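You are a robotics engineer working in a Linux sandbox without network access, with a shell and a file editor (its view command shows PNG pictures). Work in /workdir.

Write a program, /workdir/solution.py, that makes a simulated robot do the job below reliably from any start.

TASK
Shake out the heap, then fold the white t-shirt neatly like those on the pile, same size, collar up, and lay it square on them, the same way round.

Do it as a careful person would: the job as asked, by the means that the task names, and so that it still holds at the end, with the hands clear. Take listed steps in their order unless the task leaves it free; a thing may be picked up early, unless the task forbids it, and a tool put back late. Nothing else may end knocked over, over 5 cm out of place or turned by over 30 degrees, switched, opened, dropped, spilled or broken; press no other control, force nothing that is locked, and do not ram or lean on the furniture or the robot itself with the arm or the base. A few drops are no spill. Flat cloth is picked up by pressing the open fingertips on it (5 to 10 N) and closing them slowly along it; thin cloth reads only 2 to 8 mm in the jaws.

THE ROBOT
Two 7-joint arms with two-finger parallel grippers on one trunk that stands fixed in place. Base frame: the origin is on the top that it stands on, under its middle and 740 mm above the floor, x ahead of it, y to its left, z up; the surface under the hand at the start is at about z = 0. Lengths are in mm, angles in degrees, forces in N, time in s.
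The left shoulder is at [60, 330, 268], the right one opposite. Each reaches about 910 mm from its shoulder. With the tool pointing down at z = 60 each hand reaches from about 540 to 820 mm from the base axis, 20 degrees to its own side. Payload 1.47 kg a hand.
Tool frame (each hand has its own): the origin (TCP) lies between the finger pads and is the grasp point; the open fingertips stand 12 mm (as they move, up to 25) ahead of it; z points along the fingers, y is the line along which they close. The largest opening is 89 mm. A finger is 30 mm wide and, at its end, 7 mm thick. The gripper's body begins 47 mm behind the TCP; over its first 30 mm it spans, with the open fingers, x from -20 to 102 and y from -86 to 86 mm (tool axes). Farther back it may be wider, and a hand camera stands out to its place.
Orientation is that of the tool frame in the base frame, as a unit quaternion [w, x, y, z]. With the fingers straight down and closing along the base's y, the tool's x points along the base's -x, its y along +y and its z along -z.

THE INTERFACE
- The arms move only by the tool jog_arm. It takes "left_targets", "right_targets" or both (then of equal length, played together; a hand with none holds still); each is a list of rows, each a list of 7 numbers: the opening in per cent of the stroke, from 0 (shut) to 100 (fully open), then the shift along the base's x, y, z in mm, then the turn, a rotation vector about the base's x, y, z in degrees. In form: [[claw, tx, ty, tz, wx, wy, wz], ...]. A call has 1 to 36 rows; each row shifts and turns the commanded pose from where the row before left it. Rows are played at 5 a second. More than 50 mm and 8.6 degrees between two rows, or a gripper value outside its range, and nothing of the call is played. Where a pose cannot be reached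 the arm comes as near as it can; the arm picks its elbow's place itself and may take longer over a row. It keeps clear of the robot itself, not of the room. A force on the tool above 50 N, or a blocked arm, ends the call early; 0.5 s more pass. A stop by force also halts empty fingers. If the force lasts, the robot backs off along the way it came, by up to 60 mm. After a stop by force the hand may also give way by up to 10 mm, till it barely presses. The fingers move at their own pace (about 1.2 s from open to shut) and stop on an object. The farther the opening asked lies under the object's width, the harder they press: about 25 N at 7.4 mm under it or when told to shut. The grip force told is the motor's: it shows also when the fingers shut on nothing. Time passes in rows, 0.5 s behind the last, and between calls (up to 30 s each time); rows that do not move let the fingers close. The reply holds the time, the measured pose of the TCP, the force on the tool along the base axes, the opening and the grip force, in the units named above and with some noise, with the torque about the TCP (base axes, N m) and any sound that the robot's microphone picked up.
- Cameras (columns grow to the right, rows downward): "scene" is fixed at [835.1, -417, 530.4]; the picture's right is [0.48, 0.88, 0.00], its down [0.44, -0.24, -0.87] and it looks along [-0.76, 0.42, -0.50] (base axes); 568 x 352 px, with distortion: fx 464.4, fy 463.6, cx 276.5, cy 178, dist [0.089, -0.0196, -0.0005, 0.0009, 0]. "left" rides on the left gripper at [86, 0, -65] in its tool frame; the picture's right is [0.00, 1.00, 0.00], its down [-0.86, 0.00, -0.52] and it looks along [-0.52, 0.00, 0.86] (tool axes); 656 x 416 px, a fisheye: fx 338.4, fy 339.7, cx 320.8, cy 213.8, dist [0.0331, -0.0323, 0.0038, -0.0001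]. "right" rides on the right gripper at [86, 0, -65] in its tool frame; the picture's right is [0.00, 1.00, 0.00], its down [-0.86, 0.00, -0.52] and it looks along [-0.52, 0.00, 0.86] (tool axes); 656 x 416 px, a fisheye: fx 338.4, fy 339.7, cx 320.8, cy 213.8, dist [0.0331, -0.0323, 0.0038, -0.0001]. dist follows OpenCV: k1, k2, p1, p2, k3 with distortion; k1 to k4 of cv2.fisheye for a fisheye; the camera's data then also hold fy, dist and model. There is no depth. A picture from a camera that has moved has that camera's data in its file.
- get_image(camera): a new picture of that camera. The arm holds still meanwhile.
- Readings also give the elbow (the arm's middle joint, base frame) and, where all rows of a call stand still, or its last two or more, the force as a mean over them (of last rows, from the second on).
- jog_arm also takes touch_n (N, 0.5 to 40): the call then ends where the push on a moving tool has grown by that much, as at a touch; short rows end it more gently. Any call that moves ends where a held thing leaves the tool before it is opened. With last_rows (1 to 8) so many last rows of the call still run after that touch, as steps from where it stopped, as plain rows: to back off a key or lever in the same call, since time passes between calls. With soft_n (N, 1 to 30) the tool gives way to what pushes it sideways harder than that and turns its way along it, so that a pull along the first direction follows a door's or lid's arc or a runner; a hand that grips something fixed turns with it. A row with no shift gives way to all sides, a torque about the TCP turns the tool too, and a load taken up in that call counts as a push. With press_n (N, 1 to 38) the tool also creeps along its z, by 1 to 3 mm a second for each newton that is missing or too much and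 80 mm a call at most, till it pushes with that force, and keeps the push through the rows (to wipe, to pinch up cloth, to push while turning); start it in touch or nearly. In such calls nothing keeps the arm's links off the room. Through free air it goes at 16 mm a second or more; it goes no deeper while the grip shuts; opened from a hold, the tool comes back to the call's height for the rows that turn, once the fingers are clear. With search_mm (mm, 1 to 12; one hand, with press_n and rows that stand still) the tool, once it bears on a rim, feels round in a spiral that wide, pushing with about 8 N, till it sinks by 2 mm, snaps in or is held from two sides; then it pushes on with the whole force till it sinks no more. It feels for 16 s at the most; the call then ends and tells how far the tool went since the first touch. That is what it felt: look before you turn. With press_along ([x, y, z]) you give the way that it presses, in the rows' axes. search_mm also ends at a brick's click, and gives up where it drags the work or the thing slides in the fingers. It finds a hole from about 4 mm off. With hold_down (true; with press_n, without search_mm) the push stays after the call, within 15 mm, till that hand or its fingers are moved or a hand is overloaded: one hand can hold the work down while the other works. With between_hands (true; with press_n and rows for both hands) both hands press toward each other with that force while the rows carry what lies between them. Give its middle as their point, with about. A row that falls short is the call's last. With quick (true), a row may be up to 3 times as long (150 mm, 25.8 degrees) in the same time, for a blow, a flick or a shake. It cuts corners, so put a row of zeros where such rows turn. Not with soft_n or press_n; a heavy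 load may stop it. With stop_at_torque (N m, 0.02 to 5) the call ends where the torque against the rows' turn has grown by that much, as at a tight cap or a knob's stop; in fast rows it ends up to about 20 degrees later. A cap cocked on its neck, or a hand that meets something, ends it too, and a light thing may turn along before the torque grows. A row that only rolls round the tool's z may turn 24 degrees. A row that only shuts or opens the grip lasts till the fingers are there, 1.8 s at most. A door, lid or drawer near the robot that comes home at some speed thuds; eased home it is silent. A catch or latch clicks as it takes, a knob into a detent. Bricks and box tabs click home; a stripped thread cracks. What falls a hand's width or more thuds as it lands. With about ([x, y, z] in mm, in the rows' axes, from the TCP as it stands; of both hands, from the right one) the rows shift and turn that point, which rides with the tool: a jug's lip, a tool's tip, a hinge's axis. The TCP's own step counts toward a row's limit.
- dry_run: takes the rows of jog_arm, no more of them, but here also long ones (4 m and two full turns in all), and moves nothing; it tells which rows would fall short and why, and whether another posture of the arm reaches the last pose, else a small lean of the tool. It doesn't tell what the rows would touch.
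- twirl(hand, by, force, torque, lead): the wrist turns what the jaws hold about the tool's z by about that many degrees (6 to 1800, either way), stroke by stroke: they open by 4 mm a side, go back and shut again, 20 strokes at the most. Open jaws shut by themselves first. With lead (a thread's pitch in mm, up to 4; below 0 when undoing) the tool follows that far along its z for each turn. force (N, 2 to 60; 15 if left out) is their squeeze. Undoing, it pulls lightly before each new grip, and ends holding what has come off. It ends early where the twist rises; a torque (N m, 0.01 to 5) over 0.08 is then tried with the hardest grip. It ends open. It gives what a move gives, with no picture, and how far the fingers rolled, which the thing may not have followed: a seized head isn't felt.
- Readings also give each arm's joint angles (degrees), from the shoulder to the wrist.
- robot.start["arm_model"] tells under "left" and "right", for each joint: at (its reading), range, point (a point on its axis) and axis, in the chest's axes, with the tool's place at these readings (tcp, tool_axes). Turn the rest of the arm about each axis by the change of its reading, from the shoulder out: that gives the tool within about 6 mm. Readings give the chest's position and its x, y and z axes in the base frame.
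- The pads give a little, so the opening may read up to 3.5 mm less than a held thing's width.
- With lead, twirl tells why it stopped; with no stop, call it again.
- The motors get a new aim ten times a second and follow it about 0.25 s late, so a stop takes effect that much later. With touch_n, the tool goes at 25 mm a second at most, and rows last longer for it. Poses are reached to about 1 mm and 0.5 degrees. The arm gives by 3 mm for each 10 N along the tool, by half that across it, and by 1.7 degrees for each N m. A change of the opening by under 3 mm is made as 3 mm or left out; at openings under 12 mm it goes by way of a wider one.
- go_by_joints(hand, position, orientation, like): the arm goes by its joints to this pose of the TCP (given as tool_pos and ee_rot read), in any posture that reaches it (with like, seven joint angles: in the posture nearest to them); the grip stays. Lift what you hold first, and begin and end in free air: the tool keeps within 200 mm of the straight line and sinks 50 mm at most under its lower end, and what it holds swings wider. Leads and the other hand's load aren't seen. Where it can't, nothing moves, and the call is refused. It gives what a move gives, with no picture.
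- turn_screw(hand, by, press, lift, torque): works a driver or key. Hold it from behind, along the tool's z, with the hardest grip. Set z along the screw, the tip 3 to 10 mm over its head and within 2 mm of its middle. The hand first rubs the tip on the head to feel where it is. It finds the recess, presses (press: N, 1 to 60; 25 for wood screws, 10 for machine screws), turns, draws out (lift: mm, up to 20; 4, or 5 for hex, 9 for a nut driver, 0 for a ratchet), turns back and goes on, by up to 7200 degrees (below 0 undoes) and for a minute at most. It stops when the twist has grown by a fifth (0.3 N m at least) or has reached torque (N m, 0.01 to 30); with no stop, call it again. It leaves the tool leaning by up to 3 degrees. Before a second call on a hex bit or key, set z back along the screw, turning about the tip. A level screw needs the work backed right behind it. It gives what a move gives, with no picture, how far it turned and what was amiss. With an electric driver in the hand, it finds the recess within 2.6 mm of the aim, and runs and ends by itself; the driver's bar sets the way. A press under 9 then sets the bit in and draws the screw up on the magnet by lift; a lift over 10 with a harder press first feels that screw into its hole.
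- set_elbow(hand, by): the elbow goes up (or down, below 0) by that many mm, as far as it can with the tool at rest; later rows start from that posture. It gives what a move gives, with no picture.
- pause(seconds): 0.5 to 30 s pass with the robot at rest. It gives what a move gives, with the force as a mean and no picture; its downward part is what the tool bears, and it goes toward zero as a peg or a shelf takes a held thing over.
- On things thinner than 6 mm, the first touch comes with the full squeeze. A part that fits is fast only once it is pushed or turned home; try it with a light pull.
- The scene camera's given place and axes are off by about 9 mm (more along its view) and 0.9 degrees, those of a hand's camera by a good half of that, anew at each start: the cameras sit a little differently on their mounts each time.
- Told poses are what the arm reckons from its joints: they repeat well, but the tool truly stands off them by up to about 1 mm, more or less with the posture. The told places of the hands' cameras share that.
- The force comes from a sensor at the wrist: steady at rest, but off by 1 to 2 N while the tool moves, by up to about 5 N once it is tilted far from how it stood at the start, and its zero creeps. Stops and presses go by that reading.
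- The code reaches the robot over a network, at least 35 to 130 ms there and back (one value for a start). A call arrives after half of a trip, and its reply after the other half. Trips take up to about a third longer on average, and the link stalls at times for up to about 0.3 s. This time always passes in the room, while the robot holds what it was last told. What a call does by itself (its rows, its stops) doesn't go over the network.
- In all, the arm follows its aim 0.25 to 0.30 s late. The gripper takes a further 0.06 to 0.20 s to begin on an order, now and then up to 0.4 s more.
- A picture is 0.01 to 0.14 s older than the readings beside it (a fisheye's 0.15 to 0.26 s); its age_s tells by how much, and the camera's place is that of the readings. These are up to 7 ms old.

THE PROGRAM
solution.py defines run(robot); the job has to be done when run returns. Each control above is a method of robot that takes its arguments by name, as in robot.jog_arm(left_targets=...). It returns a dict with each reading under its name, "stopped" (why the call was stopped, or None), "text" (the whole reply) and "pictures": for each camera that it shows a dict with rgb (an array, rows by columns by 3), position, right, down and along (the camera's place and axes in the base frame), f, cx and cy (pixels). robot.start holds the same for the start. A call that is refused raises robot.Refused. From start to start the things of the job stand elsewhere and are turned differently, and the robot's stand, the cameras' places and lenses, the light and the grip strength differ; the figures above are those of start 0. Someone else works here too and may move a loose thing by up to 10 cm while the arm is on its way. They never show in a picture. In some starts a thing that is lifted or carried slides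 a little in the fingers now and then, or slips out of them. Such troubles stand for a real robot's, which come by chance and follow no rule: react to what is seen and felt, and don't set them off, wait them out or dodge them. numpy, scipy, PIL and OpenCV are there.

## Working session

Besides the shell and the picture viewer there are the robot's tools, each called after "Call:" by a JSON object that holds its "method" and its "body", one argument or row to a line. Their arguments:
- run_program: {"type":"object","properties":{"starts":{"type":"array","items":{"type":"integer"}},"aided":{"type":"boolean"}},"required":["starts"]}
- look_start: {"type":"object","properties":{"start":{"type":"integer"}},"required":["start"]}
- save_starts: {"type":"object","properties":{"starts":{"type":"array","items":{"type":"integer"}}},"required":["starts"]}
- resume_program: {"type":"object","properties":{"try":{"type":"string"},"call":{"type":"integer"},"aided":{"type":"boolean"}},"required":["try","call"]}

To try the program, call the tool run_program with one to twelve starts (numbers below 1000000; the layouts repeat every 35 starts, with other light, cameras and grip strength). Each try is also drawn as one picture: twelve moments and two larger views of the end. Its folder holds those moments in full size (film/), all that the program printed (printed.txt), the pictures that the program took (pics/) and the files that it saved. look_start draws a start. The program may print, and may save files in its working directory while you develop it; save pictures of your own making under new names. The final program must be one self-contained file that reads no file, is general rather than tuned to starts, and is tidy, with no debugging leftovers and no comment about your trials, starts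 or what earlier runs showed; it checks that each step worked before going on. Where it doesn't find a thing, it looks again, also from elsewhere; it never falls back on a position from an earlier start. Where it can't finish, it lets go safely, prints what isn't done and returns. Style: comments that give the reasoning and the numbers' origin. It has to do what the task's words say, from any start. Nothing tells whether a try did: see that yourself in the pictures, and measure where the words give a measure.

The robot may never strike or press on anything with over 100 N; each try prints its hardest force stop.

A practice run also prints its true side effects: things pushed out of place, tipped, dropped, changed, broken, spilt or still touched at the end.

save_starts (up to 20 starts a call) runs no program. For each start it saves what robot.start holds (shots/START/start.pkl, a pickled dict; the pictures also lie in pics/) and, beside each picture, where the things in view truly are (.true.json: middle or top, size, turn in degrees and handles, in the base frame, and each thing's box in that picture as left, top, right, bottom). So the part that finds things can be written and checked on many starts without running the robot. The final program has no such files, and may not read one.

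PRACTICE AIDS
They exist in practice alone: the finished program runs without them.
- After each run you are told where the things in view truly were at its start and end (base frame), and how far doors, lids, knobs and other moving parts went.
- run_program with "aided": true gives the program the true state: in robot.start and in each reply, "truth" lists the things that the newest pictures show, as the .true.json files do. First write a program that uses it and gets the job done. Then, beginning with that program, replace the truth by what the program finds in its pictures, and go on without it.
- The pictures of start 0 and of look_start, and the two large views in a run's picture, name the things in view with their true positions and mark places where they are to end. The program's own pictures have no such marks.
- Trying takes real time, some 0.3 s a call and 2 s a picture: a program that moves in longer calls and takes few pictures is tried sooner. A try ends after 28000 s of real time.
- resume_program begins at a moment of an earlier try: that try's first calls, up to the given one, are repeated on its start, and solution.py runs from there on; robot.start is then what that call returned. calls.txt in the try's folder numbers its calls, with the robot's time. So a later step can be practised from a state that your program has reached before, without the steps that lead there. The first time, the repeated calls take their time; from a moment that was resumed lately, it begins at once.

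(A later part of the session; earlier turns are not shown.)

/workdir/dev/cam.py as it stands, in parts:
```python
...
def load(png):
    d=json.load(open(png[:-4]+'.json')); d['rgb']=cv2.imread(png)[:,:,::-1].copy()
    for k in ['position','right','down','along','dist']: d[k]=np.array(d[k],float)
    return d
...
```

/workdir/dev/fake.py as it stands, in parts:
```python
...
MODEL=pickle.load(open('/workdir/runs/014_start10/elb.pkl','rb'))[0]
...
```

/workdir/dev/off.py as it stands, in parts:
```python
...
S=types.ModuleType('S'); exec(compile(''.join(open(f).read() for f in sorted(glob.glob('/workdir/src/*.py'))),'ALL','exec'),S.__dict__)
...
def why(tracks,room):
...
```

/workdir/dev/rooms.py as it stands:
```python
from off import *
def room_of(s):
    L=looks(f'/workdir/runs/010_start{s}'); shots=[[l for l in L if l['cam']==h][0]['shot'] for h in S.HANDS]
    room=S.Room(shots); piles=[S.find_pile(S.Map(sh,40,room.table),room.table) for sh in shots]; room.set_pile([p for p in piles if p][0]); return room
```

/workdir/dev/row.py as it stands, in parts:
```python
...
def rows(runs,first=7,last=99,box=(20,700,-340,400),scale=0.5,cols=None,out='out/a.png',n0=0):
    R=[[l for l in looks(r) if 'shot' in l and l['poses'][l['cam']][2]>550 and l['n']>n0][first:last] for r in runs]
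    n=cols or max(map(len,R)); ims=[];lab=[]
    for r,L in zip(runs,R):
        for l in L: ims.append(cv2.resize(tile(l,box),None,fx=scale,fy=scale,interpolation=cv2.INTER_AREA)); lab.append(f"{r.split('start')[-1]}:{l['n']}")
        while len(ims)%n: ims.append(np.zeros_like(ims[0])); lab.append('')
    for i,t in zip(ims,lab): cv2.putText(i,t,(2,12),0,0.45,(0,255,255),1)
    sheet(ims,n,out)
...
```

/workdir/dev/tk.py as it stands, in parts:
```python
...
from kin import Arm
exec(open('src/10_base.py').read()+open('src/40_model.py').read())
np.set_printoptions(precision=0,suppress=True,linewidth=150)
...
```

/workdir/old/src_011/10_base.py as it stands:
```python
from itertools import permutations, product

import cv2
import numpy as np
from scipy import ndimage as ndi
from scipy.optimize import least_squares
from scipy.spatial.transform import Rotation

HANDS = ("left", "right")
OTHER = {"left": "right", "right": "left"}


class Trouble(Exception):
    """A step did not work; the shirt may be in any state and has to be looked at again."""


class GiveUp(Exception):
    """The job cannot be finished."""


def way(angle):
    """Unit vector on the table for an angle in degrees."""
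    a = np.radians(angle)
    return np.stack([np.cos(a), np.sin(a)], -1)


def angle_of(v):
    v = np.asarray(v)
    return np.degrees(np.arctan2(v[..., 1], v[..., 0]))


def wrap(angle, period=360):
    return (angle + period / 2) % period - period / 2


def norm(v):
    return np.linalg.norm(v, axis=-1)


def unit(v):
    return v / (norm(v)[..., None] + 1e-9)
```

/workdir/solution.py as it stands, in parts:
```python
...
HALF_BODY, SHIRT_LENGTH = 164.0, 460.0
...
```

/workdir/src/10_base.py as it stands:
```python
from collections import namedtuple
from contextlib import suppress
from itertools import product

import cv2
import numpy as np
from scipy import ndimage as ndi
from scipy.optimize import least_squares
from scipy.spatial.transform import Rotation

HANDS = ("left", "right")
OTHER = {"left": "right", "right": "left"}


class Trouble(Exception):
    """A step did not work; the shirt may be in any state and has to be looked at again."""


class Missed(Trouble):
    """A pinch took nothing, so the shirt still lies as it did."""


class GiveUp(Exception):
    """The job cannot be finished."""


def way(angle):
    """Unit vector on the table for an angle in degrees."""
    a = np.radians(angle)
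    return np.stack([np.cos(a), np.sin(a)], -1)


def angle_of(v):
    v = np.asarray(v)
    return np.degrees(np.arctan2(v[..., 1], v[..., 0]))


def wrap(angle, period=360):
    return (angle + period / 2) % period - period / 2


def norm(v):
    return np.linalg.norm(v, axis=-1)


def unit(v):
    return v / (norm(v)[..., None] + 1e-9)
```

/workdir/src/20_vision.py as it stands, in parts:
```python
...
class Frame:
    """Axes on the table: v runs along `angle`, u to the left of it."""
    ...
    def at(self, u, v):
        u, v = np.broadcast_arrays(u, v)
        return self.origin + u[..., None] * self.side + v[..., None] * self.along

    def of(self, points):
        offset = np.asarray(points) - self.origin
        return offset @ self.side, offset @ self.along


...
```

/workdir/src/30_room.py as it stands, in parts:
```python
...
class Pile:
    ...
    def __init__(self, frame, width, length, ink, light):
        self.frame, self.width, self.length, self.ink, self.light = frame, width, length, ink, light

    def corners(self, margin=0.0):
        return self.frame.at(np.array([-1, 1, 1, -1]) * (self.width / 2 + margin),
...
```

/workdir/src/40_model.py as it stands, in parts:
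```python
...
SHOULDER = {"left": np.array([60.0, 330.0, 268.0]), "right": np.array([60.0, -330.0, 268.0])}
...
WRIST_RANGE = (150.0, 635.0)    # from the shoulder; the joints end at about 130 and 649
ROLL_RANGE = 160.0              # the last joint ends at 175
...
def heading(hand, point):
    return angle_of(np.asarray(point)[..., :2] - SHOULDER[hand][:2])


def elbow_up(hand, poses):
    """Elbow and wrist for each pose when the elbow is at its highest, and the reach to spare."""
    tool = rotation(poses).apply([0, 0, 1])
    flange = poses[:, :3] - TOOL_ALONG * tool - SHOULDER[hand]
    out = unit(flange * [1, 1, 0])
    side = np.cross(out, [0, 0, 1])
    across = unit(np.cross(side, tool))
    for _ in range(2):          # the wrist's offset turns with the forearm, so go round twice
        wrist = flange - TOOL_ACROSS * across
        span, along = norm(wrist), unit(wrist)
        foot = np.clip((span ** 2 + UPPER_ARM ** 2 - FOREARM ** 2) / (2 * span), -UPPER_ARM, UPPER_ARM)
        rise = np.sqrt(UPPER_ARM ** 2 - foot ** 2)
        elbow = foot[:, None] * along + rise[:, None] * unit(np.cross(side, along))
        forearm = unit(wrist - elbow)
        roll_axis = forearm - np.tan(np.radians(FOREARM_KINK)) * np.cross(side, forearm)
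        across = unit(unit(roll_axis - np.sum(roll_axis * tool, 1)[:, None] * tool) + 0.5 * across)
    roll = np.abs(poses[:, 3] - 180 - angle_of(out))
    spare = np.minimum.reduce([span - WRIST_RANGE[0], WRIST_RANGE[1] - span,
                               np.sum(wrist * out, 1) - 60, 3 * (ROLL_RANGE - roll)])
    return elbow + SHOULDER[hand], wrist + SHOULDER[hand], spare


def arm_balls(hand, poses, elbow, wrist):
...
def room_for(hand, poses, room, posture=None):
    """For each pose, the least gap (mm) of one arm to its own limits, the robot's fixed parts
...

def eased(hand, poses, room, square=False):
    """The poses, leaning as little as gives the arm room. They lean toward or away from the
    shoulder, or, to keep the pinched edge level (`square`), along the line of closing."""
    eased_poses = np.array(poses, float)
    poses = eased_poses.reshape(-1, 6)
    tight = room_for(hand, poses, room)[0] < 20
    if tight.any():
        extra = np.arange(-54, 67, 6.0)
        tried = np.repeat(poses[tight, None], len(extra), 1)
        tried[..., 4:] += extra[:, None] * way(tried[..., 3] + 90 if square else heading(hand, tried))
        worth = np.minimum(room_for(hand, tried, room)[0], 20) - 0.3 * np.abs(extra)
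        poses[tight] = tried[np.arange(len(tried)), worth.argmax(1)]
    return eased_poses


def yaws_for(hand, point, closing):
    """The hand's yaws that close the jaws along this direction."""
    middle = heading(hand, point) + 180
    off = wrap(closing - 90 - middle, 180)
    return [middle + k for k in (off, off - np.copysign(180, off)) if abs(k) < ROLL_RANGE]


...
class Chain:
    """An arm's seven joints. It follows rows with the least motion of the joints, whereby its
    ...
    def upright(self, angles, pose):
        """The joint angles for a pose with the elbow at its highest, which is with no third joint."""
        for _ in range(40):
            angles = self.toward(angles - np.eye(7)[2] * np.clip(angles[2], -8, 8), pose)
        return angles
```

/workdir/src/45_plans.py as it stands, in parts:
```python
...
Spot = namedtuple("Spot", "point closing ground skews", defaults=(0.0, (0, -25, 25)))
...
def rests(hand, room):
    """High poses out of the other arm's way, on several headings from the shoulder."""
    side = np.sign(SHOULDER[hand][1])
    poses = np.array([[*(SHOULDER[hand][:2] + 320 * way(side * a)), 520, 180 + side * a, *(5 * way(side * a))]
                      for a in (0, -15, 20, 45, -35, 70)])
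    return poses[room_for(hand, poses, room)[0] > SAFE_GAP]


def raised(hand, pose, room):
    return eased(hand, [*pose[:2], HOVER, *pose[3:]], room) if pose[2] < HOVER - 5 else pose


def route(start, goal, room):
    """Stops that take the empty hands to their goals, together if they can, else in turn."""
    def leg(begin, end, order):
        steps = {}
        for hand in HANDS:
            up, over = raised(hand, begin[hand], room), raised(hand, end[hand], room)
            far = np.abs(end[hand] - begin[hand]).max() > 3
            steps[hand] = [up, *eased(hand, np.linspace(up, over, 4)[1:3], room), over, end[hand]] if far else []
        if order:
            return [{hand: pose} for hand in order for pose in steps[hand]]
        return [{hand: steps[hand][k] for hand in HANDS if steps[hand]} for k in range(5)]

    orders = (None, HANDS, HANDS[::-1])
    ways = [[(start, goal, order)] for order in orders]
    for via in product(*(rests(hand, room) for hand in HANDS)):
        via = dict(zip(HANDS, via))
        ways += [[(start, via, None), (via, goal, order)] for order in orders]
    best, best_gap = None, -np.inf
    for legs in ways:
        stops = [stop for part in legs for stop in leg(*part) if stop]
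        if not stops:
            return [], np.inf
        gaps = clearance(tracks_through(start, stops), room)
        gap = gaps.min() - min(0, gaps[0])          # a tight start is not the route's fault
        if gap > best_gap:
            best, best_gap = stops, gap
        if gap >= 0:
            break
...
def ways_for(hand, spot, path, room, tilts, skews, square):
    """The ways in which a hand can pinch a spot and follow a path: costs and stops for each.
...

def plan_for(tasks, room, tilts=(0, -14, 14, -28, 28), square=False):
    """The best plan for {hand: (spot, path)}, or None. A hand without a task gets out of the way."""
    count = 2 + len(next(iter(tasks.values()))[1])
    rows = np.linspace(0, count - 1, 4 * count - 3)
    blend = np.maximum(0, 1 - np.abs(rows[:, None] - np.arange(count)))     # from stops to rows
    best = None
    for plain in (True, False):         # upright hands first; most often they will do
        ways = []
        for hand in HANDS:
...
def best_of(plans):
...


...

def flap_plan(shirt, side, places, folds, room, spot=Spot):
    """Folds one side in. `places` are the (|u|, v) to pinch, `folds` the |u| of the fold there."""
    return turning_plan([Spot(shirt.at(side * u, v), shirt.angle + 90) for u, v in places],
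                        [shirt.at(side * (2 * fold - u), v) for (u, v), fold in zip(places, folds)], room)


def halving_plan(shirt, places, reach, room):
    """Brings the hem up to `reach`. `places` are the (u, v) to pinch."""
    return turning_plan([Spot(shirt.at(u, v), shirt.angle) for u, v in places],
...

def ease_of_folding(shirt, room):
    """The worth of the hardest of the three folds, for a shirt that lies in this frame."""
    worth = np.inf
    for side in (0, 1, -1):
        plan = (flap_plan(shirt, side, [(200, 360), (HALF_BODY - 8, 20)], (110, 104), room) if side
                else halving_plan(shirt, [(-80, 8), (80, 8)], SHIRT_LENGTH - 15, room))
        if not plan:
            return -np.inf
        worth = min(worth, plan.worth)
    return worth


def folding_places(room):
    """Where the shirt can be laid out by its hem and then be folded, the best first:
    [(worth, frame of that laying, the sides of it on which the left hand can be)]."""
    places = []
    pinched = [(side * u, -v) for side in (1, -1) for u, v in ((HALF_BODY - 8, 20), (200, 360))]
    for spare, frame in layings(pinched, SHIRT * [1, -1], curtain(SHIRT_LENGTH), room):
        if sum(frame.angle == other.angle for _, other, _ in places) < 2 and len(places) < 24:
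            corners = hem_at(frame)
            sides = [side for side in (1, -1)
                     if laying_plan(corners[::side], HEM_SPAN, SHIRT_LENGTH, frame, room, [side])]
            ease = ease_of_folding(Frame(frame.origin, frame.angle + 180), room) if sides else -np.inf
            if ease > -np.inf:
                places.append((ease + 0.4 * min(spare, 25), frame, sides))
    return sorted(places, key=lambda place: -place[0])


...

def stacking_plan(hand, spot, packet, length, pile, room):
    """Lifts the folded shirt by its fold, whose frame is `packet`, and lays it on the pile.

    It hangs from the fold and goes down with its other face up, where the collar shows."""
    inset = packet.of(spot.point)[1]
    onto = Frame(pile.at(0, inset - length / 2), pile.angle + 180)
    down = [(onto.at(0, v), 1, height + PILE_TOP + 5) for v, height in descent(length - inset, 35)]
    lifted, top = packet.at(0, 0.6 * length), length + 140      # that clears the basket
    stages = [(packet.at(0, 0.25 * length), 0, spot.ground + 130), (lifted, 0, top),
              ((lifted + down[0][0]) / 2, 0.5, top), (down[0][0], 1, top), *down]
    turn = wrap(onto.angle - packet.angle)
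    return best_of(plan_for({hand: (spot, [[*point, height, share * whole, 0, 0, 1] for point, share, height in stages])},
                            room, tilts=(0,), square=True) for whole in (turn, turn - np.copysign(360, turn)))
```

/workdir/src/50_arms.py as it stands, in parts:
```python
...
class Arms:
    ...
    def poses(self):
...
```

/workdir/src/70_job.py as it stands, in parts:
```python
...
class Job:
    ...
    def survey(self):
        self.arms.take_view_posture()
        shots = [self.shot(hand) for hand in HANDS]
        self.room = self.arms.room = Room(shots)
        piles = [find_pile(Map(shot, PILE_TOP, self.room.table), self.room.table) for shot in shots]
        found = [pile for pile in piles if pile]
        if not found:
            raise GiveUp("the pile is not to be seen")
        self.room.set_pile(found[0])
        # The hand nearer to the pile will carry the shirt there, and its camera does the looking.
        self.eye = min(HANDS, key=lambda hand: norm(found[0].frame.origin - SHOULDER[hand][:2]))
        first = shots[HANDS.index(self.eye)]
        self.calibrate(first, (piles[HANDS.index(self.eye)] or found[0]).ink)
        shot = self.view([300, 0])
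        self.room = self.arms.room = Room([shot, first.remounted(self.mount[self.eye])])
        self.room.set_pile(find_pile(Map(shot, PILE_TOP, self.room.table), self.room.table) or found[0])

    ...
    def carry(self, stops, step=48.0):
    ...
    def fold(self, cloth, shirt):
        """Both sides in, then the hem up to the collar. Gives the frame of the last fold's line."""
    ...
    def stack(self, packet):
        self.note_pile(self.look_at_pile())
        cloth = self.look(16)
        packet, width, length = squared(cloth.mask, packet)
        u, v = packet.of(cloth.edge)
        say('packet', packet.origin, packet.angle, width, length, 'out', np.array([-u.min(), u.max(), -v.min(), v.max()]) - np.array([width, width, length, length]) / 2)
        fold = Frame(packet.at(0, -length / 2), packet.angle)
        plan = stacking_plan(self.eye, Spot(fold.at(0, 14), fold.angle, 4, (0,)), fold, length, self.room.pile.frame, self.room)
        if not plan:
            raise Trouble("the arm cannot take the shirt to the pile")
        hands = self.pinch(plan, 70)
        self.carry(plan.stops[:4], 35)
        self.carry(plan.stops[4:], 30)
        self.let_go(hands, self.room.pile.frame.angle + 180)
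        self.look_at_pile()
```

```bash
cd /workdir && cat dev/fake.py dev/off.py dev/logp.py dev/t6.py dev/row.py; python3 - <<'E'
import pickle
s=pickle.load(open('shots/0/start.pkl','rb'))
import pprint; pprint.pprint(s['arm_model'])
E
```

```text
# offline stand-in for the robot: exact joints, pictures rendered from a painted table with a polygon shirt
from off import *
MODEL=pickle.load(open('/workdir/runs/014_start10/elb.pkl','rb'))[0]
class Fake:
    class Refused(Exception): pass
    def __init__(s,run):
        s.L=looks(run); s.t=0; s.r={'arm_model':MODEL}; s.ch={h:S.Chain(MODEL[h],[0,0,268]) for h in S.HANDS}; s.room=None; s.worst=99; s.n=0; s.seats=0
        s.arms=S.Arms.__new__(S.Arms); s.arms.reading=s.r
        for h in S.HANDS: s.go_by_joints(h,S.VIEW[h][:3],np.roll(S.rotation(S.VIEW[h]).as_quat(),1),[27,-30,0,80,0,100,27])
        s.start=dict(s.r)
    def rep(s): s.n+=1; return dict(s.r,stopped=None,text='',time=s.t)
    def go_by_joints(s,hand,position,orientation,like):
        s.r[hand+'_tool_pos']=position; s.r[hand+'_ee_rot']=orientation; s.r[hand+'_contact_force']=[0,0,0]; s.r[hand+'_width']=5; q=np.array(like,float)
        for k in range(5): q=s.ch[hand].toward(q,s.arms.pose(hand))
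        s.r[hand+'_joint angles']=q; s.t+=1.7; s.seats+=1; return s.rep()
    def get_image(s,camera):
        l=[l for l in s.L if l['cam']==camera][0]; return dict(s.rep(),pictures={camera:l['shot'].picture})
    def jog_arm(s,**k):
        n=max(len(v) for m,v in k.items() if m.endswith('targets'))
        for i in range(n):
            for h in S.HANDS:
                if h+'_targets' not in k: continue
                row=k[h+'_targets'][i]; q=3 if k.get('quick') else 1
                assert np.linalg.norm(row[1:4])<=50*q and np.linalg.norm(row[4:])<=8.6*q,row
                s.r[h+'_tool_pos']=np.add(s.r[h+'_tool_pos'],row[1:4]); s.r[h+'_ee_rot']=np.roll((S.Rotation.from_rotvec(row[4:],degrees=True)*S.Rotation.from_quat(np.roll(s.r[h+'_ee_rot'],-1))).as_quat(),1)
                if k.get('press_n'): s.r[h+'_tool_pos'][2]=29
                s.r[h+'_joint angles']=s.ch[h].toward(s.r[h+'_joint angles'],s.arms.pose(h))
            if s.room:
                T={h:np.array([s.arms.pose(h)]*2) for h in S.HANDS}; g=S.clearance(T,s.room,{h:s.ch[h].follow(s.r[h+'_joint angles'],T[h]) for h in S.HANDS}).min()
                if g<min(s.worst,-8): print('   tight',round(g),why(T,s.room),[s.r[h+'_joint angles'].round().astype(int).tolist() for h in S.HANDS])
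                s.worst=min(s.worst,g)
        s.t+=0.5+0.2*n
        return s.rep()
S.say=lambda *a:print(*a)
import sys,glob,pickle,json,numpy as np,cv2,types,os
sys.path.insert(0,'/workdir/dev')
from cam import load; from sheet import sheet
S=types.ModuleType('S'); exec(compile(''.join(open(f).read() for f in sorted(glob.glob('/workdir/src/*.py'))),'ALL','exec'),S.__dict__)
def looks(run,mount=None):
    L=pickle.load(open(run+'/looks.pkl','rb'))
    fs=[f for f in sorted(glob.glob(run+'/pics/*.png')) if not os.path.basename(f).startswith('000')]
    assert len(fs)>=len(L),(len(fs),len(L))
    fs=fs[-len(L):] if len(fs)>len(L) else fs
    for l,f in zip(L,fs):
        l['file']=f
        if l['cam']!='scene':
            m=l.get('mount',np.zeros(6)) if mount is None else mount[l['cam']]
            l['shot']=S.Shot(load(f),l['poses'],l['cam'],m)
    return L
def crop(im,box):
    x0,x1,y0,y1=box; g=S.GRID[0,0]
    return im[int((x0-g[0])/2):int((x1-g[0])/2),int((y0-g[1])/2):int((y1-g[1])/2)]
def colour(shot,z=0,dim=True):
    c,seen=shot.from_above(z); im=(np.exp(c)-4).clip(0,255).astype(np.uint8)[:,:,::-1].copy()
    if dim: im[~seen]//=3
    return im
def px(p): return np.round((np.asarray(p)-S.GRID[0,0])[...,::-1]/2).astype(np.int32)
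def poly(im,P,c,closed=True): cv2.polylines(im,[px(P)],closed,c,1)
def dot(im,p,c,r=3): cv2.circle(im,px(p[:2]).tolist(),r,c,-1)
def cont(im,m,c): cv2.drawContours(im,cv2.findContours(m.astype(np.uint8),cv2.RETR_LIST,cv2.CHAIN_APPROX_NONE)[0],-1,c,1)
NAMES='u1 u2 elb f1 f2 f3 wr fl g190 g140 b+ b- cam fin+ fin-'.split()
def why(tracks,room):
    out=[]; B={}
    for h in S.HANDS:
        P=tracks[h]; e,w,sp=S.elbow_up(h,P); b=S.arm_balls(h,P,e,w); B[h]=b; fl,z=b[...,:2],b[...,2]
        if len(P)<2: continue
        G={'mast':S.norm(fl)-S.MAST_RADIUS,'behind':b[...,0]-S.BEHIND,'room':room.gap(fl,z),'pile':room.over_pile(fl,z)}
        for side in S.HANDS:
            c=np.hypot(S.norm(fl-S.SHOULDER[side][:2]),np.maximum(z-268,0))-60
            if side==h: c[:,:7]=np.inf
            G['col'+side[0]]=c
        zz=z.copy(); zz[:,-2:]=999; G['table']=zz
        for n,g in G.items():
            g=g-S.BALL_RADII; i,k=np.unravel_index(g.argmin(),g.shape); out.append((g.min(),f'{h[0]}:{n}:{NAMES[k]}@{i}/{len(P)}'))
        i=sp.argmin(); out.append((sp[i]+10,f'{h[0]}:limit@{i}/{len(P)}{P[i].round().astype(int).tolist()}'))
    g=S.norm(B['left'][:,:,None]-B['right'][:,None])-S.BALL_RADII[:,None]-S.BALL_RADII; i,a,b=np.unravel_index(g.argmin(),g.shape); out.append((g.min(),f'pair:{NAMES[a]}-{NAMES[b]}@{i}/{len(g)}'))
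    return [f'{g:.0f} {n}' for g,n in sorted(out) if g<=5]


# ---- development only: log of calls with truth
import time as _time, pickle as _pickle
_T0 = _time.time(); _LOG = open('log.txt', 'w'); TRUTH = {}; _N = [0]; _SAVED = []
def _i(v): return str([round(float(x)) for x in np.ravel(v)]).replace(' ', '')
def say(*a): print(*[_i(x) if isinstance(x, np.ndarray) else (round(x, 2) if isinstance(x, float) else x) for x in a], file=_LOG, flush=True)
def _truth(r):
    for t in r.get('truth', []): TRUTH[t['name'].split()[-2] if 'shirt' in t['name'] else t['name']] = t
_call = Arms.call
def _logged(self, control, **k):
    import inspect
    if not _N[0]: _truth(self.robot.start)
    who = [f.function for f in inspect.stack()[1:7] if f.function not in ('jog', 'move', 'call', 'set_claws', 'picture', 'run', '<module>')][:2]
    try: r = _call(self, control, **k)
    except Exception as e:
        say('REFUSED', control, who, str(e)[:300]); raise
    _N[0] += 1; _truth(r); R = self.reading
    if control == 'get_image':
        W = TRUTH.get('white')
        say(f"{_N[0]} t={R['time']:.0f} pic {k['camera']}", *(['own', _i(W['own_corners'][0]), _i(W['own_corners'][1]), _i(W['own_corners'][2]), _i(W['own_corners'][3]), 'neck', _i(W['neck']), 'top', W['top_z']] if W and 'own_corners' in W else []))
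        _SAVED.append(dict(n=_N[0], cam=k['camera'], truth=dict(TRUTH), poses=self.poses()))
        _pickle.dump(_SAVED, open('looks.pkl', 'wb'))
    else:
        say(f"{_N[0]} [{_time.time()-_T0:.0f}] t={R['time']:.0f} {'<'.join(who)}", *[f"{h[0].upper()}{_i(self.pose(h))} w{R[h+'_width']} F{_i(R[h+'_contact_force'])} e{norm(elbow_up(h,self.pose(h)[None])[0][0]-R[h+'_elbow']):.0f}" for h in HANDS], r['stopped'] or '', *[l[:80] for l in r['text'].split('\n') if 'out of reach' in l])
    return r
Arms.call = _logged

_shot = Job.shot
def _shot2(self, hand):
    s = _shot(self, hand); _SAVED[-1]['mount'] = self.mount[hand].copy(); _pickle.dump(_SAVED, open('looks.pkl', 'wb')); return s
Job.shot = _shot2
import sys; sys.path.insert(0,'dev')
from rooms import *
for s in (33,22,6,5):
    R=room_of(s); hand='left' if s==6 else 'right'; P=R.pile.frame; print(s,P.origin.round(),round(P.angle))
    for org,ang in (((350,0),0),((350,0),90),((350,0),270),((350,0),200)):
        F=S.Frame(org,ang); old=S.plan_for
        def spy(tasks,room,tilts,square):
            spot,path=tasks[hand]; c,st=S.ways_for(hand,spot,path,room,(0,),(0,),square)
            for x in st:
                g=S.room_for(hand,x,room)[0]
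                if np.abs(x[-1,3]-180-S.heading(hand,x[-1]))<160: print('   ',ang,g.round().astype(int).tolist(),x[:,3].round()[[0,-1]],why({hand:x,S.OTHER[hand]:S.rests(S.OTHER[hand],room)[:1]},room))
            return old(tasks,room,tilts,square)
        S.plan_for=spy; p=S.stacking_plan(hand,S.Spot(F.at(0,14),F.angle,4,(0,)),F,240,P,R); S.plan_for=old; print('  ->',ang,p and round(p.worth))
import sys; sys.path.insert(0,'/workdir/dev')
from off import *
def tile(l,box,z=6,marks=True):
    im=colour(l['shot'],z,False); g=np.median(crop(im,(200,550,-300,300))); im=np.clip(im*(0+min(1.6,215/np.percentile(crop(im,box),98))),0,255).astype(np.uint8)
    W=l['truth'].get('white')
    if W and marks:
        for c,col in zip(W['own_corners']+[W['neck']],[(0,0,255)]*2+[(255,0,0)]*2+[(0,200,0)]): dot(im,np.array(c),col,3)
    return crop(im,box)
def rows(runs,first=7,last=99,box=(20,700,-340,400),scale=0.5,cols=None,out='out/a.png',n0=0):
    R=[[l for l in looks(r) if 'shot' in l and l['poses'][l['cam']][2]>550 and l['n']>n0][first:last] for r in runs]
    n=cols or max(map(len,R)); ims=[];lab=[]
    for r,L in zip(runs,R):
        for l in L: ims.append(cv2.resize(tile(l,box),None,fx=scale,fy=scale,interpolation=cv2.INTER_AREA)); lab.append(f"{r.split('start')[-1]}:{l['n']}")
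        while len(ims)%n: ims.append(np.zeros_like(ims[0])); lab.append('')
    for i,t in zip(ims,lab): cv2.putText(i,t,(2,12),0,0.45,(0,255,255),1)
    sheet(ims,n,out)
if __name__=='__main__':
    k=sys.argv[1]; ss=sys.argv[2].split(','); kw=eval('dict('+(sys.argv[3] if len(sys.argv)>3 else '')+')')
    rows([f'runs/{k}_start{s}' for s in ss],**{'first':4,**kw})
{'left': {'at': [29.33, 11.54, 13.55, 93.88, -2.81, 74.93, -136.73],
          'axis': [[0.0, 0.0, -1.0],
                   [0.4899, 0.8718, 0.0],
                   [-0.1745, 0.098, -0.9798],
                   [0.6763, 0.7351, -0.0469],
                   [-0.7022, 0.6627, 0.2604],
                   [0.6865, 0.7272, 0.0005],
                   [0.0, -0.0007, 1.0]],
          'point': [[60.0, 330.0, 0.0],
                    [60.0, 330.0, 0.0],
                    [111.1, 301.3, 287.1],
                    [148.7, 266.1, 276.9],
                    [406.4, 28.0, 262.5],
                    [406.4, 28.0, 262.5],
                    [461.7, -24.1, 165.4]],
          'range': [[-175.0, 175.0],
                    [-116.0, 118.0],
                    [-175.0, 175.0],
                    [-3.0, 181.0],
                    [-175.0, 175.0],
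                    [-95.0, 178.0],
                    [-175.0, 175.0]],
          'slides': [False, False, False, False, False, False, False],
          'tcp': [461.7, -24.0, 15.6],
          'tool_axes': [[-1.0, 0.0015, 0.0],
                        [0.0015, 1.0, 0.0007],
                        [0.0, 0.0007, -1.0]]},
 'right': {'at': [65.21, -54.67, -35.41, 129.38, -28.6, 98.51, -141.69],
           'axis': [[0.0, 0.0, 1.0],
                    [-0.9079, 0.4193, 0.0],
                    [-0.3421, -0.7407, 0.5783],
                    [-0.5995, 0.6459, 0.4727],
                    [0.7764, 0.6129, 0.1472],
                    [-0.6195, 0.785, -0.0008],
                    [-0.0002, -0.0012, -1.0]],
           'point': [[60.0, -330.0, 0.0],
                     [60.0, -330.0, 0.0],
                     [-40.2, -547.0, 169.5],
                     [-2.2, -537.3, 204.4],
                     [278.8, -362.7, 322.1],
                     [278.8, -362.7, 322.1],
                     [338.4, -315.7, 225.0]],
           'range': [[-175.0, 175.0],
                     [-116.0, 118.0],
                     [-175.0, 175.0],
                     [-3.0, 181.0],
                     [-175.0, 175.0],
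                     [-95.0, 178.0],
                     [-175.0, 175.0]],
           'slides': [False, False, False, False, False, False, False],
           'tcp': [338.4, -315.9, 75.2],
           'tool_axes': [[-1.0, 0.0006, 0.0002],
                         [0.0006, 1.0, -0.0012],
                         [-0.0002, -0.0012, -1.0]]}}
```

View /workdir/start0/pics/000_scene.png

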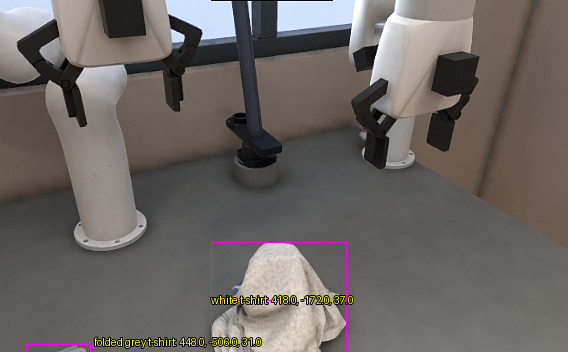

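```bash
cd /workdir && export OMP_NUM_THREADS=1 OPENBLAS_NUM_THREADS=1; time python3 dev/t6.py 2>&1 | cut -c1-260
```

```text
33 [ 473. -535.] 190
    0 [117, 88, 124, 54, 40, 59, 54, 87, 112, 51, 17] [270. 280.] []
    0 [78, 78, 90, 54, 40, 59, 54, 87, 117, 51, 17] [ 90. 100.] []
  -> 0 15
    90 [117, 88, 123, 46, 29, 59, 54, 87, 117, 51, 17] [180. 100.] []
    90 [100, 88, 110, 46, 29, 59, 54, 87, 112, 51, 17] [360. 280.] []
  -> 90 None
    270 [113, 88, 105, 49, 38, 59, 54, 87, 112, 51, 17] [180. 280.] []
    270 [92, 88, 79, 48, 38, 59, 54, 87, 117, 51, 17] [360. 100.] []
  -> 270 14
    200 [112, 88, 105, 66, 25, 59, 54, 87, 112, 51, 17] [110. 280.] []
    200 [112, 88, 105, 66, 25, 59, 54, 87, 117, 51, 17] [290. 100.] []
  -> 200 None
22 [ 343. -322.] 182
    0 [117, 88, 124, 54, 33, 26, 22, 18, 21, 51, 17] [270. 272.] []
    0 [78, 78, 90, 54, 33, 26, 22, 18, 21, 51, 17] [90. 92.] []
  -> 0 15
    90 [117, 88, 123, 46, 46, 26, 22, 18, 21, 51, 17] [180.  92.] []
    90 [100, 88, 110, 46, 46, 26, 22, 18, 21, 51, 17] [360. 272.] []
  -> 90 9
    270 [113, 88, 105, 49, 20, 26, 22, 18, 21, 51, 17] [180. 272.] []
    270 [92, 88, 79, 48, 20, 26, 22, 18, 21, 51, 17] [360.  92.] []
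  -> 270 None
    200 [112, 88, 105, 66, 33, 26, 22, 18, 21, 51, 17] [110. 272.] []
    200 [112, 88, 105, 66, 33, 26, 22, 18, 21, 51, 17] [290.  92.] []
  -> 200 None
6 [329. 412.] -48
    0 [117, 88, 124, 54, 102, 54, 50, 33, 30, 25, 17] [ 90. 222.] []
  -> 0 16
    90 [113, 88, 105, 49, 42, 54, 50, 33, 30, 25, 17] [180. 222.] []
  -> 90 16
    270 [100, 88, 110, 46, 91, 54, 50, 33, 30, 25, 17] [  0. 222.] ['-18 pair:fl-b-@3/11']
  -> 270 None
  -> 200 7
5 [ 368. -518.] 177
    0 [117, 88, 124, 54, 26, 22, 24, 21, 72, 51, 17] [270. 267.] []
    0 [78, 78, 90, 54, 26, 29, 24, 21, 72, 51, 17] [90. 87.] []
  -> 0 None
    90 [117, 88, 123, 46, 33, 29, 24, 21, 72, 51, 17] [180.  87.] []
    90 [100, 88, 110, 46, 33, 22, 24, 21, 72, 51, 17] [360. 267.] []
  -> 90 None
    270 [113, 88, 105, 49, 23, 22, 24, 21, 72, 51, 17] [180. 267.] []
    270 [92, 88, 79, 48, 23, 29, 24, 21, 72, 51, 17] [360.  87.] []
  -> 270 None
    200 [112, 88, 105, 66, 27, 22, 24, 21, 72, 51, 17] [110. 267.] []
    200 [112, 88, 105, 66, 27, 29, 24, 21, 72, 51, 17] [290.  87.] []
  -> 200 None
real	0m6.075s
user	0m5.920s
sys	0m0.275s
```

```bash
cd /workdir && export OMP_NUM_THREADS=1 OPENBLAS_NUM_THREADS=1; cat > dev/t6.py <<'E'
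import sys; sys.path.insert(0,'dev')
from rooms import *
for s in (33,22,6,5):
    R=room_of(s); hand='left' if s==6 else 'right'; P=R.pile.frame; print(s,P.origin.round(),round(P.angle))
    for org,ang in (((350,0),0),((350,0),90),((350,0),270),((350,0),200)):
        F=S.Frame(org,ang); old=S.plan_for; out=[]
        def spy(tasks,room,tilts,square):
            spot,path=tasks[hand]; c,st=S.ways_for(hand,spot,path,room,(0,),(0,),square)
            for x in st:
                count=len(x); rows = np.linspace(0, count - 1, 4 * count - 3); blend = np.maximum(0, 1 - np.abs(rows[:, None] - np.arange(count)))
                y=blend@x; g=S.room_for(hand,y,room)[0]
                if np.abs(x[-1,3]-180-S.heading(hand,x[-1]))<160: out.append(f"     {x[3:8].round().astype(int).tolist()} {why({hand:y,S.OTHER[hand]:S.rests(S.OTHER[hand],room)[:1]},room)}")
            return old(tasks,room,tilts,square)
        S.plan_for=spy; p=S.stacking_plan(hand,S.Spot(F.at(0,14),F.angle,4,(0,)),F,240,P,R); S.plan_for=old; print('  ->',ang,p and round(p.worth))
        if not p: print('\n'.join(out))
E
python3 dev/t6.py 2>&1 | cut -c1-330
```

```text
33 [ 473. -535.] 190
  -> 0 15
  -> 90 None
     [[350, 144, 380, 180, 0, 0], [335, -209, 380, 140, -4, -5], [320, -561, 380, 100, 0, 0], [320, -561, 331, 100, 0, 0], [414, -545, 251, 100, 0, 0]] ['-20 r:behind:elb@18/41']
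     [[350, 144, 380, 360, 0, 0], [335, -209, 380, 320, -4, -5], [320, -561, 380, 280, 0, 0], [320, -561, 331, 280, 0, 0], [414, -545, 251, 280, 0, 0]] ['-20 r:behind:elb@18/41']
  -> 270 14
  -> 200 None
     [[215, -49, 380, 110, 0, 0], [267, -305, 380, 195, -14, 52], [320, -561, 380, 280, 0, 0], [320, -561, 331, 280, 0, 0], [414, -545, 251, 280, 0, 0]] ['-78 r:behind:elb@14/41', '-48 r:room:elb@14/41']
     [[215, -49, 380, 290, 0, 0], [267, -305, 380, 195, -14, 52], [320, -561, 380, 100, 0, 0], [320, -561, 331, 100, 0, 0], [414, -545, 251, 100, 0, 0]] ['-78 r:behind:elb@14/41', '-48 r:room:elb@14/41']
22 [ 343. -322.] 182
  -> 0 15
  -> 90 9
  -> 270 None
     [[350, -144, 380, 180, 0, 0], [269, -236, 380, 226, 26, -25], [188, -328, 380, 272, -48, -2], [188, -328, 331, 272, -48, -2], [283, -325, 251, 272, -24, -1]] ['-35 r:behind:elb@18/41']
     [[350, -144, 380, 360, 0, 0], [269, -236, 380, 226, 26, -25], [188, -328, 380, 92, -48, -2], [188, -328, 331, 92, -48, -2], [283, -325, 251, 92, -24, -1]] ['-35 r:behind:elb@18/41']
  -> 200 None
     [[215, -49, 380, 110, 0, 0], [201, -189, 380, 191, 3, -18], [188, -328, 380, 272, -48, -2], [188, -328, 331, 272, -48, -2], [283, -325, 251, 272, -24, -1]] ['-20 r:behind:elb@18/41']
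     [[215, -49, 380, 290, 0, 0], [201, -189, 380, 191, 3, -18], [188, -328, 380, 92, -48, -2], [188, -328, 331, 92, -48, -2], [283, -325, 251, 92, -24, -1]] ['-20 r:behind:elb@18/41']
6 [329. 412.] -48
  -> 0 16
  -> 90 16
  -> 270 None
     [[350, -144, 380, 0, 0, 0], [391, 76, 380, 111, 0, 0], [432, 297, 380, 222, 0, 0], [432, 297, 331, 222, 0, 0], [369, 367, 251, 222, -8, 9]] ['-18 pair:fl-b-@12/41']
  -> 200 7
5 [ 368. -518.] 177
  -> 0 None
     [[494, 0, 380, 270, 0, 0], [354, -255, 380, 269, -6, 0], [213, -510, 380, 267, -18, 1], [213, -510, 331, 267, 18, -1], [308, -515, 251, 267, 0, 0]] ['-15 r:behind:elb@18/41']
     [[494, 0, 380, 90, 0, 0], [354, -255, 380, 89, -6, 0], [213, -510, 380, 87, 18, -1], [213, -510, 331, 87, 18, -1], [308, -515, 251, 87, 0, 0]] ['-79 r:behind:elb@18/41']
  -> 90 None
     [[350, 144, 380, 180, 0, 0], [282, -183, 380, 134, -9, -8], [213, -510, 380, 87, 18, -1], [213, -510, 331, 87, 18, -1], [308, -515, 251, 87, 0, 0]] ['-110 r:behind:elb@18/41']
     [[350, 144, 380, 360, 0, 0], [282, -183, 380, 314, -9, -8], [213, -510, 380, 267, -18, 1], [213, -510, 331, 267, 18, -1], [308, -515, 251, 267, 0, 0]] ['-47 r:behind:elb@18/41']
  -> 270 None
     [[350, -144, 380, 180, 0, 0], [282, -327, 380, 224, -21, 22], [213, -510, 380, 267, -18, 1], [213, -510, 331, 267, 18, -1], [308, -515, 251, 267, 0, 0]] ['-9 r:behind:elb@26/41']
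     [[350, -144, 380, 360, 0, 0], [282, -327, 380, 224, -21, 22], [213, -510, 380, 87, 18, -1], [213, -510, 331, 87, 18, -1], [308, -515, 251, 87, 0, 0]] ['-28 r:behind:elb@18/41']
  -> 200 None
     [[215, -49, 380, 110, 0, 0], [214, -280, 380, 189, 6, -42], [213, -510, 380, 267, -18, 1], [213, -510, 331, 267, 18, -1], [308, -515, 251, 267, 0, 0]] ['-101 r:behind:elb@18/41']
     [[215, -49, 380, 290, 0, 0], [214, -280, 380, 189, 6, -42], [213, -510, 380, 87, 18, -1], [213, -510, 331, 87, 18, -1], [308, -515, 251, 87, 0, 0]] ['-145 r:behind:elb@18/41', '-19 r:limit@18/41[214, -395, 380, 138, 12, -21]']
```

```bash
cd /workdir && export OMP_NUM_THREADS=1 OPENBLAS_NUM_THREADS=1; python3 - <<'E'
import re
p='src/40_model.py'; s=open(p).read()
s=s.replace('''    roll = np.abs(poses[:, 3] - 180 - angle_of(out))
    spare = np.minimum.reduce([span - WRIST_RANGE[0], WRIST_RANGE[1] - span,
                               np.sum(wrist * out, 1) - 60, 3 * (ROLL_RANGE - roll)])
''','''    roll = np.abs(poses[:, 3] - 180 - angle_of(out))
    # The joints spin where the wrist is straight, or right over the shoulder.
    bend = np.degrees(np.arctan2(np.sum(np.cross(tool, roll_axis) * side, 1), np.sum(tool * roll_axis, 1)))
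    spare = np.minimum.reduce([span - WRIST_RANGE[0], WRIST_RANGE[1] - span, np.sum(wrist * out, 1) - 80,
                               3 * (ROLL_RANGE - roll), 3 * (bend - 12)])
''')
s=s.replace('''def eased(hand, poses, room, square=False):
    """The poses, leaning as little as gives the arm room. They lean toward or away from the
    shoulder, or, to keep the pinched edge level (`square`), along the line of closing."""''','''def eased(hand, poses, room, square=0):
    """The poses, leaning as little as gives the arm room. They lean toward or away from the
    shoulder, or, to keep a pinched edge level, toward one of the fingers (`square` 1 or -1)."""''')
s=s.replace('''        extra = np.arange(-54, 67, 6.0)
''','''        extra = square * np.arange(0, 61, 6.0) if square else np.arange(-54, 67, 6.0)
''')
s=s.replace('''def yaws_for(''','''def swing(hand, begin, end, shares, least=0.0):
    """Points on the way from one to another, on an arc of at least this radius about a shoulder."""
    out = np.array([begin, end])[:, :2] - SHOULDER[hand][:2]
    radius, angle = (np.interp(shares, [0, 1], ends) for ends in (norm(out), angle_of(out)))
    return SHOULDER[hand][:2] + np.maximum(radius, least)[:, None] * way(angle)


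def yaws_for(''')
open(p,'w').write(s)
p='src/45_plans.py'; s=open(p).read()
s=s.replace('''    def leg(begin, end, order):
        steps = {}
        for hand in HANDS:
            up, over = raised(hand, begin[hand], room), raised(hand, end[hand], room)
            far = np.abs(end[hand] - begin[hand]).max() > 3
            steps[hand] = [up, *eased(hand, np.linspace(up, over, 4)[1:3], room), over, end[hand]] if far else []
        if order:
            return [{hand: pose} for hand in order for pose in steps[hand]]
        return [{hand: steps[hand][k] for hand in HANDS if steps[hand]} for k in range(5)]
''','''    def leg(begin, end, order):
        steps, shares = {}, np.linspace(0, 1, 6)[1:-1]
        for hand in HANDS:
            up, over = raised(hand, begin[hand], room), raised(hand, end[hand], room)
            passed = up + shares[:, None] * (over - up)
            passed[:, :2] = swing(hand, up, over, shares)
            if np.abs(end[hand] - begin[hand]).max() > 3:
                steps[hand] = [up, *eased(hand, passed, room), over, end[hand]]
        if order:
            return [{hand: pose} for hand in order for pose in steps.get(hand, [])]
        return [dict(zip(steps, poses)) for poses in zip(*steps.values())]
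''')
s=s.replace("for stop in leg(*part) if stop]","for stop in leg(*part)]")
s=s.replace("tilts=(0, -14, 14, -28, 28), square=False):","tilts=(0, -14, 14, -28, 28), square=0):")
a=s.index("    lifted, top = packet.at(0, 0.6 * length)")
s=s[:a]+'''    lifted, ready, top = packet.at(0, 0.6 * length), down[0][0], length + 140      # that clears the basket
    shares = np.linspace(0.15, 1, 4)
    arc = swing(hand, lifted, ready, shares, 420)       # that far out, the hand can turn upright
    stages = [(packet.at(0, 0.25 * length), 0, spot.ground + 130), (lifted, 0, top),
              *((point, share, top) for point, share in zip(arc, shares)),
              *((point, 1, top) for point in np.linspace(arc[-1], ready, 4)[1:]), *down]
    turn = wrap(onto.angle - packet.angle)
    return best_of(plan_for({hand: (spot, [[*point, height, share * whole, 0, 0, 1] for point, share, height in stages])},
                            room, (0,), square)
                   for whole in (turn, turn - np.copysign(360, turn)) for square in (1, -1))
'''
s=s.replace('''def flap_plan(shirt, side, places, folds, room, spot=Spot):''','''def flap_plan(shirt, side, places, folds, room):''')
open(p,'w').write(s)
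p='src/70_job.py'; s=open(p).read()
s=s.replace('''        self.carry(plan.stops[:4], 35)
        self.carry(plan.stops[4:], 30)''','''        self.carry(plan.stops[:-5], 35)
        self.carry(plan.stops[-5:], 30)''')
open(p,'w').write(s)
E
python3 - <<'E'
import sys; sys.path.insert(0,'/workdir/dev')
from fake import *
ch=S.Chain(MODEL['left'],[0,0,268])
for pose in ([400,330,42,180,0,0],[290,330,42,180,0,0],[290,330,42,180,28,0],[340,190,630,180,28,0],[200,330,330,180,-48,0]):
    pose=np.array(pose,float); q=ch.upright(np.array([0,-20,0,80,0,80,0.]),pose); print(q.round(),S.elbow_up('left',pose[None])[2])
E
python3 dev/t6.py 2>&1 | cut -c1-330
```

```text
[  0.  -2.  -0. 156.   0.  26.   0.] [42.47366665]
[  0. -24.  -0. 177.   0.  28.   0.] [5.42522323]
[  0. -94.  -0. 209.  -0.  37.   0.] [-35.81576122]
[ 42. -27.   0.  80. -19. 104.  34.] [65.51309212]
[  0. -25.   0. 129.   0. 125.   0.] [192.70284584]
33 [ 473. -535.] 190
  -> 0 16
  -> 90 16
  -> 270 16
  -> 200 16
22 [ 343. -322.] 182
  -> 0 15
  -> 90 15
  -> 270 15
  -> 200 15
6 [329. 412.] -48
  -> 0 16
  -> 90 16
  -> 270 None
     [[350, -144, 380, 0, 0, 0], [396, -78, 380, 33, 0, 0], [449, 54, 380, 96, 0, 0], [459, 183, 380, 159, 0, 0], [478, 292, 380, 222, 0, 0]] ['-26 l:behind:elb@46/61', '-18 pair:fl-b-@12/61']
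     [[350, -144, 380, 0, 0, 0], [396, -78, 380, 33, 0, 0], [449, 54, 380, 96, 0, 0], [459, 183, 380, 159, 0, 0], [478, 292, 380, 222, 0, 0]] ['-18 pair:fl-b-@12/61']
  -> 200 7
5 [ 368. -518.] 177
  -> 0 16
  -> 90 16
  -> 270 16
  -> 200 16
```

```bash
cd /workdir && export OMP_NUM_THREADS=1 OPENBLAS_NUM_THREADS=1; python3 - <<'E'
p='src/45_plans.py'; s=open(p).read()
a=s.index("def ease_of_folding"); b=s.index("def folding_places")
s=s[:a]+'''def ease_of_folding(shirt, room):
    """The worth of the hardest of the steps that follow, for a shirt that lies in this frame."""
    def plans():
        yield halving_plan(shirt, [(-80, 8), (80, 8)], SHIRT_LENGTH - 15, room)
        for side in (1, -1):
            yield flap_plan(shirt, side, [(200, 360), (HALF_BODY - 8, 20)], (110, 104), room)
        yield stacking_plan(Frame(shirt.at(0, SHIRT_LENGTH / 2), shirt.angle), SHIRT_LENGTH / 2, room)

    worths = [plan.worth for plan in takewhile(bool, plans())]
    return min(worths) if len(worths) == 4 else -np.inf


'''+s[b:]
s=s.replace('''def stacking_plan(hand, spot, packet, length, pile, room):
    """Lifts the folded shirt by its fold, whose frame is `packet`, and lays it on the pile.

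    It hangs from the fold and goes down with its other face up, where the collar shows."""
    inset = packet.of(spot.point)[1]
''','''def stacking_plan(packet, length, room):
    """Lifts the folded shirt by the middle of its fold, the origin of `packet`, and lays it on the pile.

    It hangs from the fold and goes down with its other face up, where the collar shows."""
    hand, pile, inset = room.pile.hand, room.pile.frame, 14
    spot = Spot(packet.at(0, inset), packet.angle, 4, (0,))
''')
open(p,'w').write(s)
p='src/30_room.py'; s=open(p).read()
s=s.replace('''        self.frame, self.width, self.length, self.ink, self.light = frame, width, length, ink, light
''','''        self.frame, self.width, self.length, self.ink, self.light = frame, width, length, ink, light
        self.hand = min(HANDS, key=lambda hand: norm(frame.origin - SHOULDER[hand][:2]))
''')
open(p,'w').write(s)
p='src/70_job.py'; s=open(p).read()
s=s.replace("self.eye = min(HANDS, key=lambda hand: norm(found[0].frame.origin - SHOULDER[hand][:2]))","self.eye = found[0].hand")
s=s.replace("plan = stacking_plan(self.eye, Spot(fold.at(0, 14), fold.angle, 4, (0,)), fold, length, self.room.pile.frame, self.room)","plan = stacking_plan(fold, length, self.room)")
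open(p,'w').write(s)
p='src/10_base.py'; s=open(p).read()
s=s.replace("from itertools import product","from itertools import product, takewhile")
open(p,'w').write(s)
E
(timeout 560 python3 dev/t5.py 33 22 5 0 > out/t5a.txt 2>&1 &  timeout 560 python3 dev/t5.py 6 30 10 > out/t5b.txt 2>&1; wait); cut -c1-250 out/t5a.txt out/t5b.txt
```

```text
   tight -13 [] [[11, -34, 25, 170, -3, 45, -24], [28, 6, 6, 136, -2, 30, -87]]
   tight -22 [] [[13, -23, -8, 91, -4, 107, 4], [-70, -51, 31, 58, 64, 125, 12]]
   tight -36 [] [[13, -23, -8, 91, -4, 107, 4], [-69, -57, 31, 68, 63, 124, 7]]
33 0 D X S H120 f22 f14 f14 Trouble('an arm would touch something') | sim 206 cpu 13 seats 24 worst -36
   tight -14 [] [[18, -28, 4, 116, -2, 121, 13], [20, -36, 9, 121, 4, 120, 36]]
   tight -17 [] [[29, 2, 0, 130, 2, 41, 79], [18, -36, 21, 158, -5, 61, -13]]
33 1 D X S H240 f21 f19 f12 OK | sim 265 cpu 7 seats 36 worst -17
   tight -11 [] [[-48, -45, -14, 164, -9, 72, -57], [60, -28, 16, 154, 7, 53, 72]]
   tight -15 [] [[-47, -45, -16, 164, -11, 71, 66], [60, -28, 16, 155, 8, 51, 52]]
22 0 D X S H80 S H80 f22 f-10 f2 OK | sim 286 cpu 24 seats 35 worst -15
   tight -11 [] [[-48, -45, -14, 164, -9, 72, -57], [60, -28, 16, 154, 7, 53, 72]]
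   tight -13 [] [[-48, -44, -20, 167, -14, 69, -28], [77, -24, -1, 158, 0, 46, 94]]
   tight -22 [] [[-45, -46, -17, 163, -11, 73, -27], [76, -27, -1, 154, -3, 52, 94]]
22 1 D X S H80 S H80 f17 f-5 f-9 OK | sim 282 cpu 18 seats 32 worst -22
   tight -24 [] [[62, -31, 15, 162, 10, 49, 66], [-49, -51, -15, 170, -12, 72, -50]]
   tight -24 [] [[30, -41, 10, 100, 6, 131, 50], [53, 21, 4, 62, -1, 55, 47]]
5 0 D X S H280 Trouble('an arm would touch something') | sim 175 cpu 15 seats 25 worst -24
   tight -24 [] [[62, -31, 15, 162, 10, 49, 66], [-49, -51, -15, 170, -12, 72, -50]]
5 1 D X S Trouble('an arm would touch something') | sim 126 cpu 4 seats 26 worst -24
0 0 D X S H240 f14 f22 f15 OK | sim 235 cpu 15 seats 23 worst -3
   tight -10 [] [[22, -35, 13, 114, 0, 136, 29], [30, -24, 9, 114, -1, 144, 39]]
0 1 D X S H240 f18 f10 f11 OK | sim 255 cpu 6 seats 33 worst -10
   tight -15 ['-12 l:behind:elb@0/2'] [[-2, -36, -5, 115, -3, 101, 31], [23, 7, 3, 102, 7, 17, -106]]
   tight -15 ['-12 l:behind:elb@0/2'] [[-2, -36, -5, 115, -3, 101, 31], [22, 7, 4, 102, 6, 17, -106]]
   tight -22 [] [[23, -38, 16, 164, 10, 74, 28], [23, 4, -1, 130, 0, 39, -127]]
   tight -26 [] [[47, -44, 34, 164, 20, 81, 48], [21, -26, -1, 158, -1, 54, -118]]
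   tight -33 [] [[45, -46, 33, 159, 17, 85, 49], [20, -27, 1, 154, 0, 61, -111]]
6 0 D X S S D X S S D X S S D X S H240 Trouble('the shirt does not come to lie flat') | sim 556 cpu 68 seats 79 worst -33
   tight -15 ['-12 l:behind:elb@0/2'] [[-3, -36, -4, 115, -3, 101, 31], [24, 7, 2, 102, 7, 17, -107]]
   tight -15 ['-12 l:behind:elb@0/2'] [[-3, -36, -5, 115, -3, 101, 31], [23, 7, 3, 102, 7, 17, -106]]
   tight -17 ['-12 l:behind:elb@0/2', '-3 r:limit@0/2[674, -34, 430, 302, 52, 29]', '5 r:room:b+@0/2'] [[6, -36, -10, 115, -6, 101, 55], [53, 7, -27, 106, 28, 9, -119]]
   tight -17 ['-12 l:behind:elb@0/2', '-3 r:limit@0/2[674, -34, 430, 302, 52, 29]', '5 r:room:b+@0/2'] [[7, -36, -10, 115, -6, 101, 55], [55, 8, -29, 106, 30, 9, -120]]
   tight -19 ['4 l:behind:elb@0/2'] [[9, -36, 13, 119, 8, 101, -10], [36, 13, 0, 80, 1, 66, -115]]
6 1 D X S S H240 Trouble('an arm would touch something') | sim 191 cpu 10 seats 30 worst -19
   tight -16 ['-8 l:behind:elb@0/2'] [[6, -36, -12, 114, -7, 101, 33], [46, 14, -23, 86, 12, 39, -109]]
   tight -16 ['-8 l:behind:elb@0/2'] [[7, -36, -12, 114, -7, 101, 33], [48, 14, -25, 86, 13, 39, -110]]
   tight -25 [] [[23, -39, 16, 163, 9, 87, 68], [21, 3, -1, 129, 0, 44, -108]]
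   tight -26 ['3 l:behind:elb@0/2'] [[34, -43, 8, 129, -1, 132, 44], [42, 21, 7, 75, 3, 57, -50]]
   tight -38 [] [[33, -46, 10, 128, 0, 133, 49], [43, 22, 8, 75, 3, 50, -53]]
30 0 D X S H190 f-12 f20 f-11 Trouble('an arm would touch something') | sim 249 cpu 18 seats 35 worst -38
   tight -16 ['-8 l:behind:elb@0/2'] [[6, -36, -11, 114, -7, 101, 33], [66, 18, -48, 86, 25, 42, -116]]
   tight -16 ['-8 l:behind:elb@0/2'] [[7, -36, -12, 114, -7, 101, 33], [69, 19, -51, 85, 27, 42, -117]]
   tight -25 [] [[23, -39, 16, 163, 9, 87, 68], [21, 3, -1, 129, 0, 44, -108]]
30 1 D X S H190 f6 f7 Trouble('the arms cannot make a fold where the shirt lies') | sim 193 cpu 10 seats 19 worst -25
   tight -8 [] [[-45, -43, -11, 167, -9, 67, 77], [59, -26, 11, 159, 7, 47, 46]]
   tight -12 [] [[-42, -42, -11, 163, -7, 71, 73], [58, -29, 12, 156, 6, 51, 48]]
   tight -21 [] [[-24, -41, 24, 96, 6, 141, 6], [45, 28, 17, 61, -11, 38, 52]]
   tight -26 [] [[23, -39, 11, 102, 0, 131, -12], [47, 5, 7, 79, 11, 66, -85]]
10 0 D X S H280 H290 f16 f22 f17 OK | sim 301 cpu 19 seats 43 worst -26
   tight -20 [] [[-25, -41, 24, 96, 6, 141, 4], [43, 28, 21, 61, -15, 38, 53]]
10 1 D X S H280 H110 f16 f6 f11 OK | sim 273 cpu 7 seats 36 worst -20
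```

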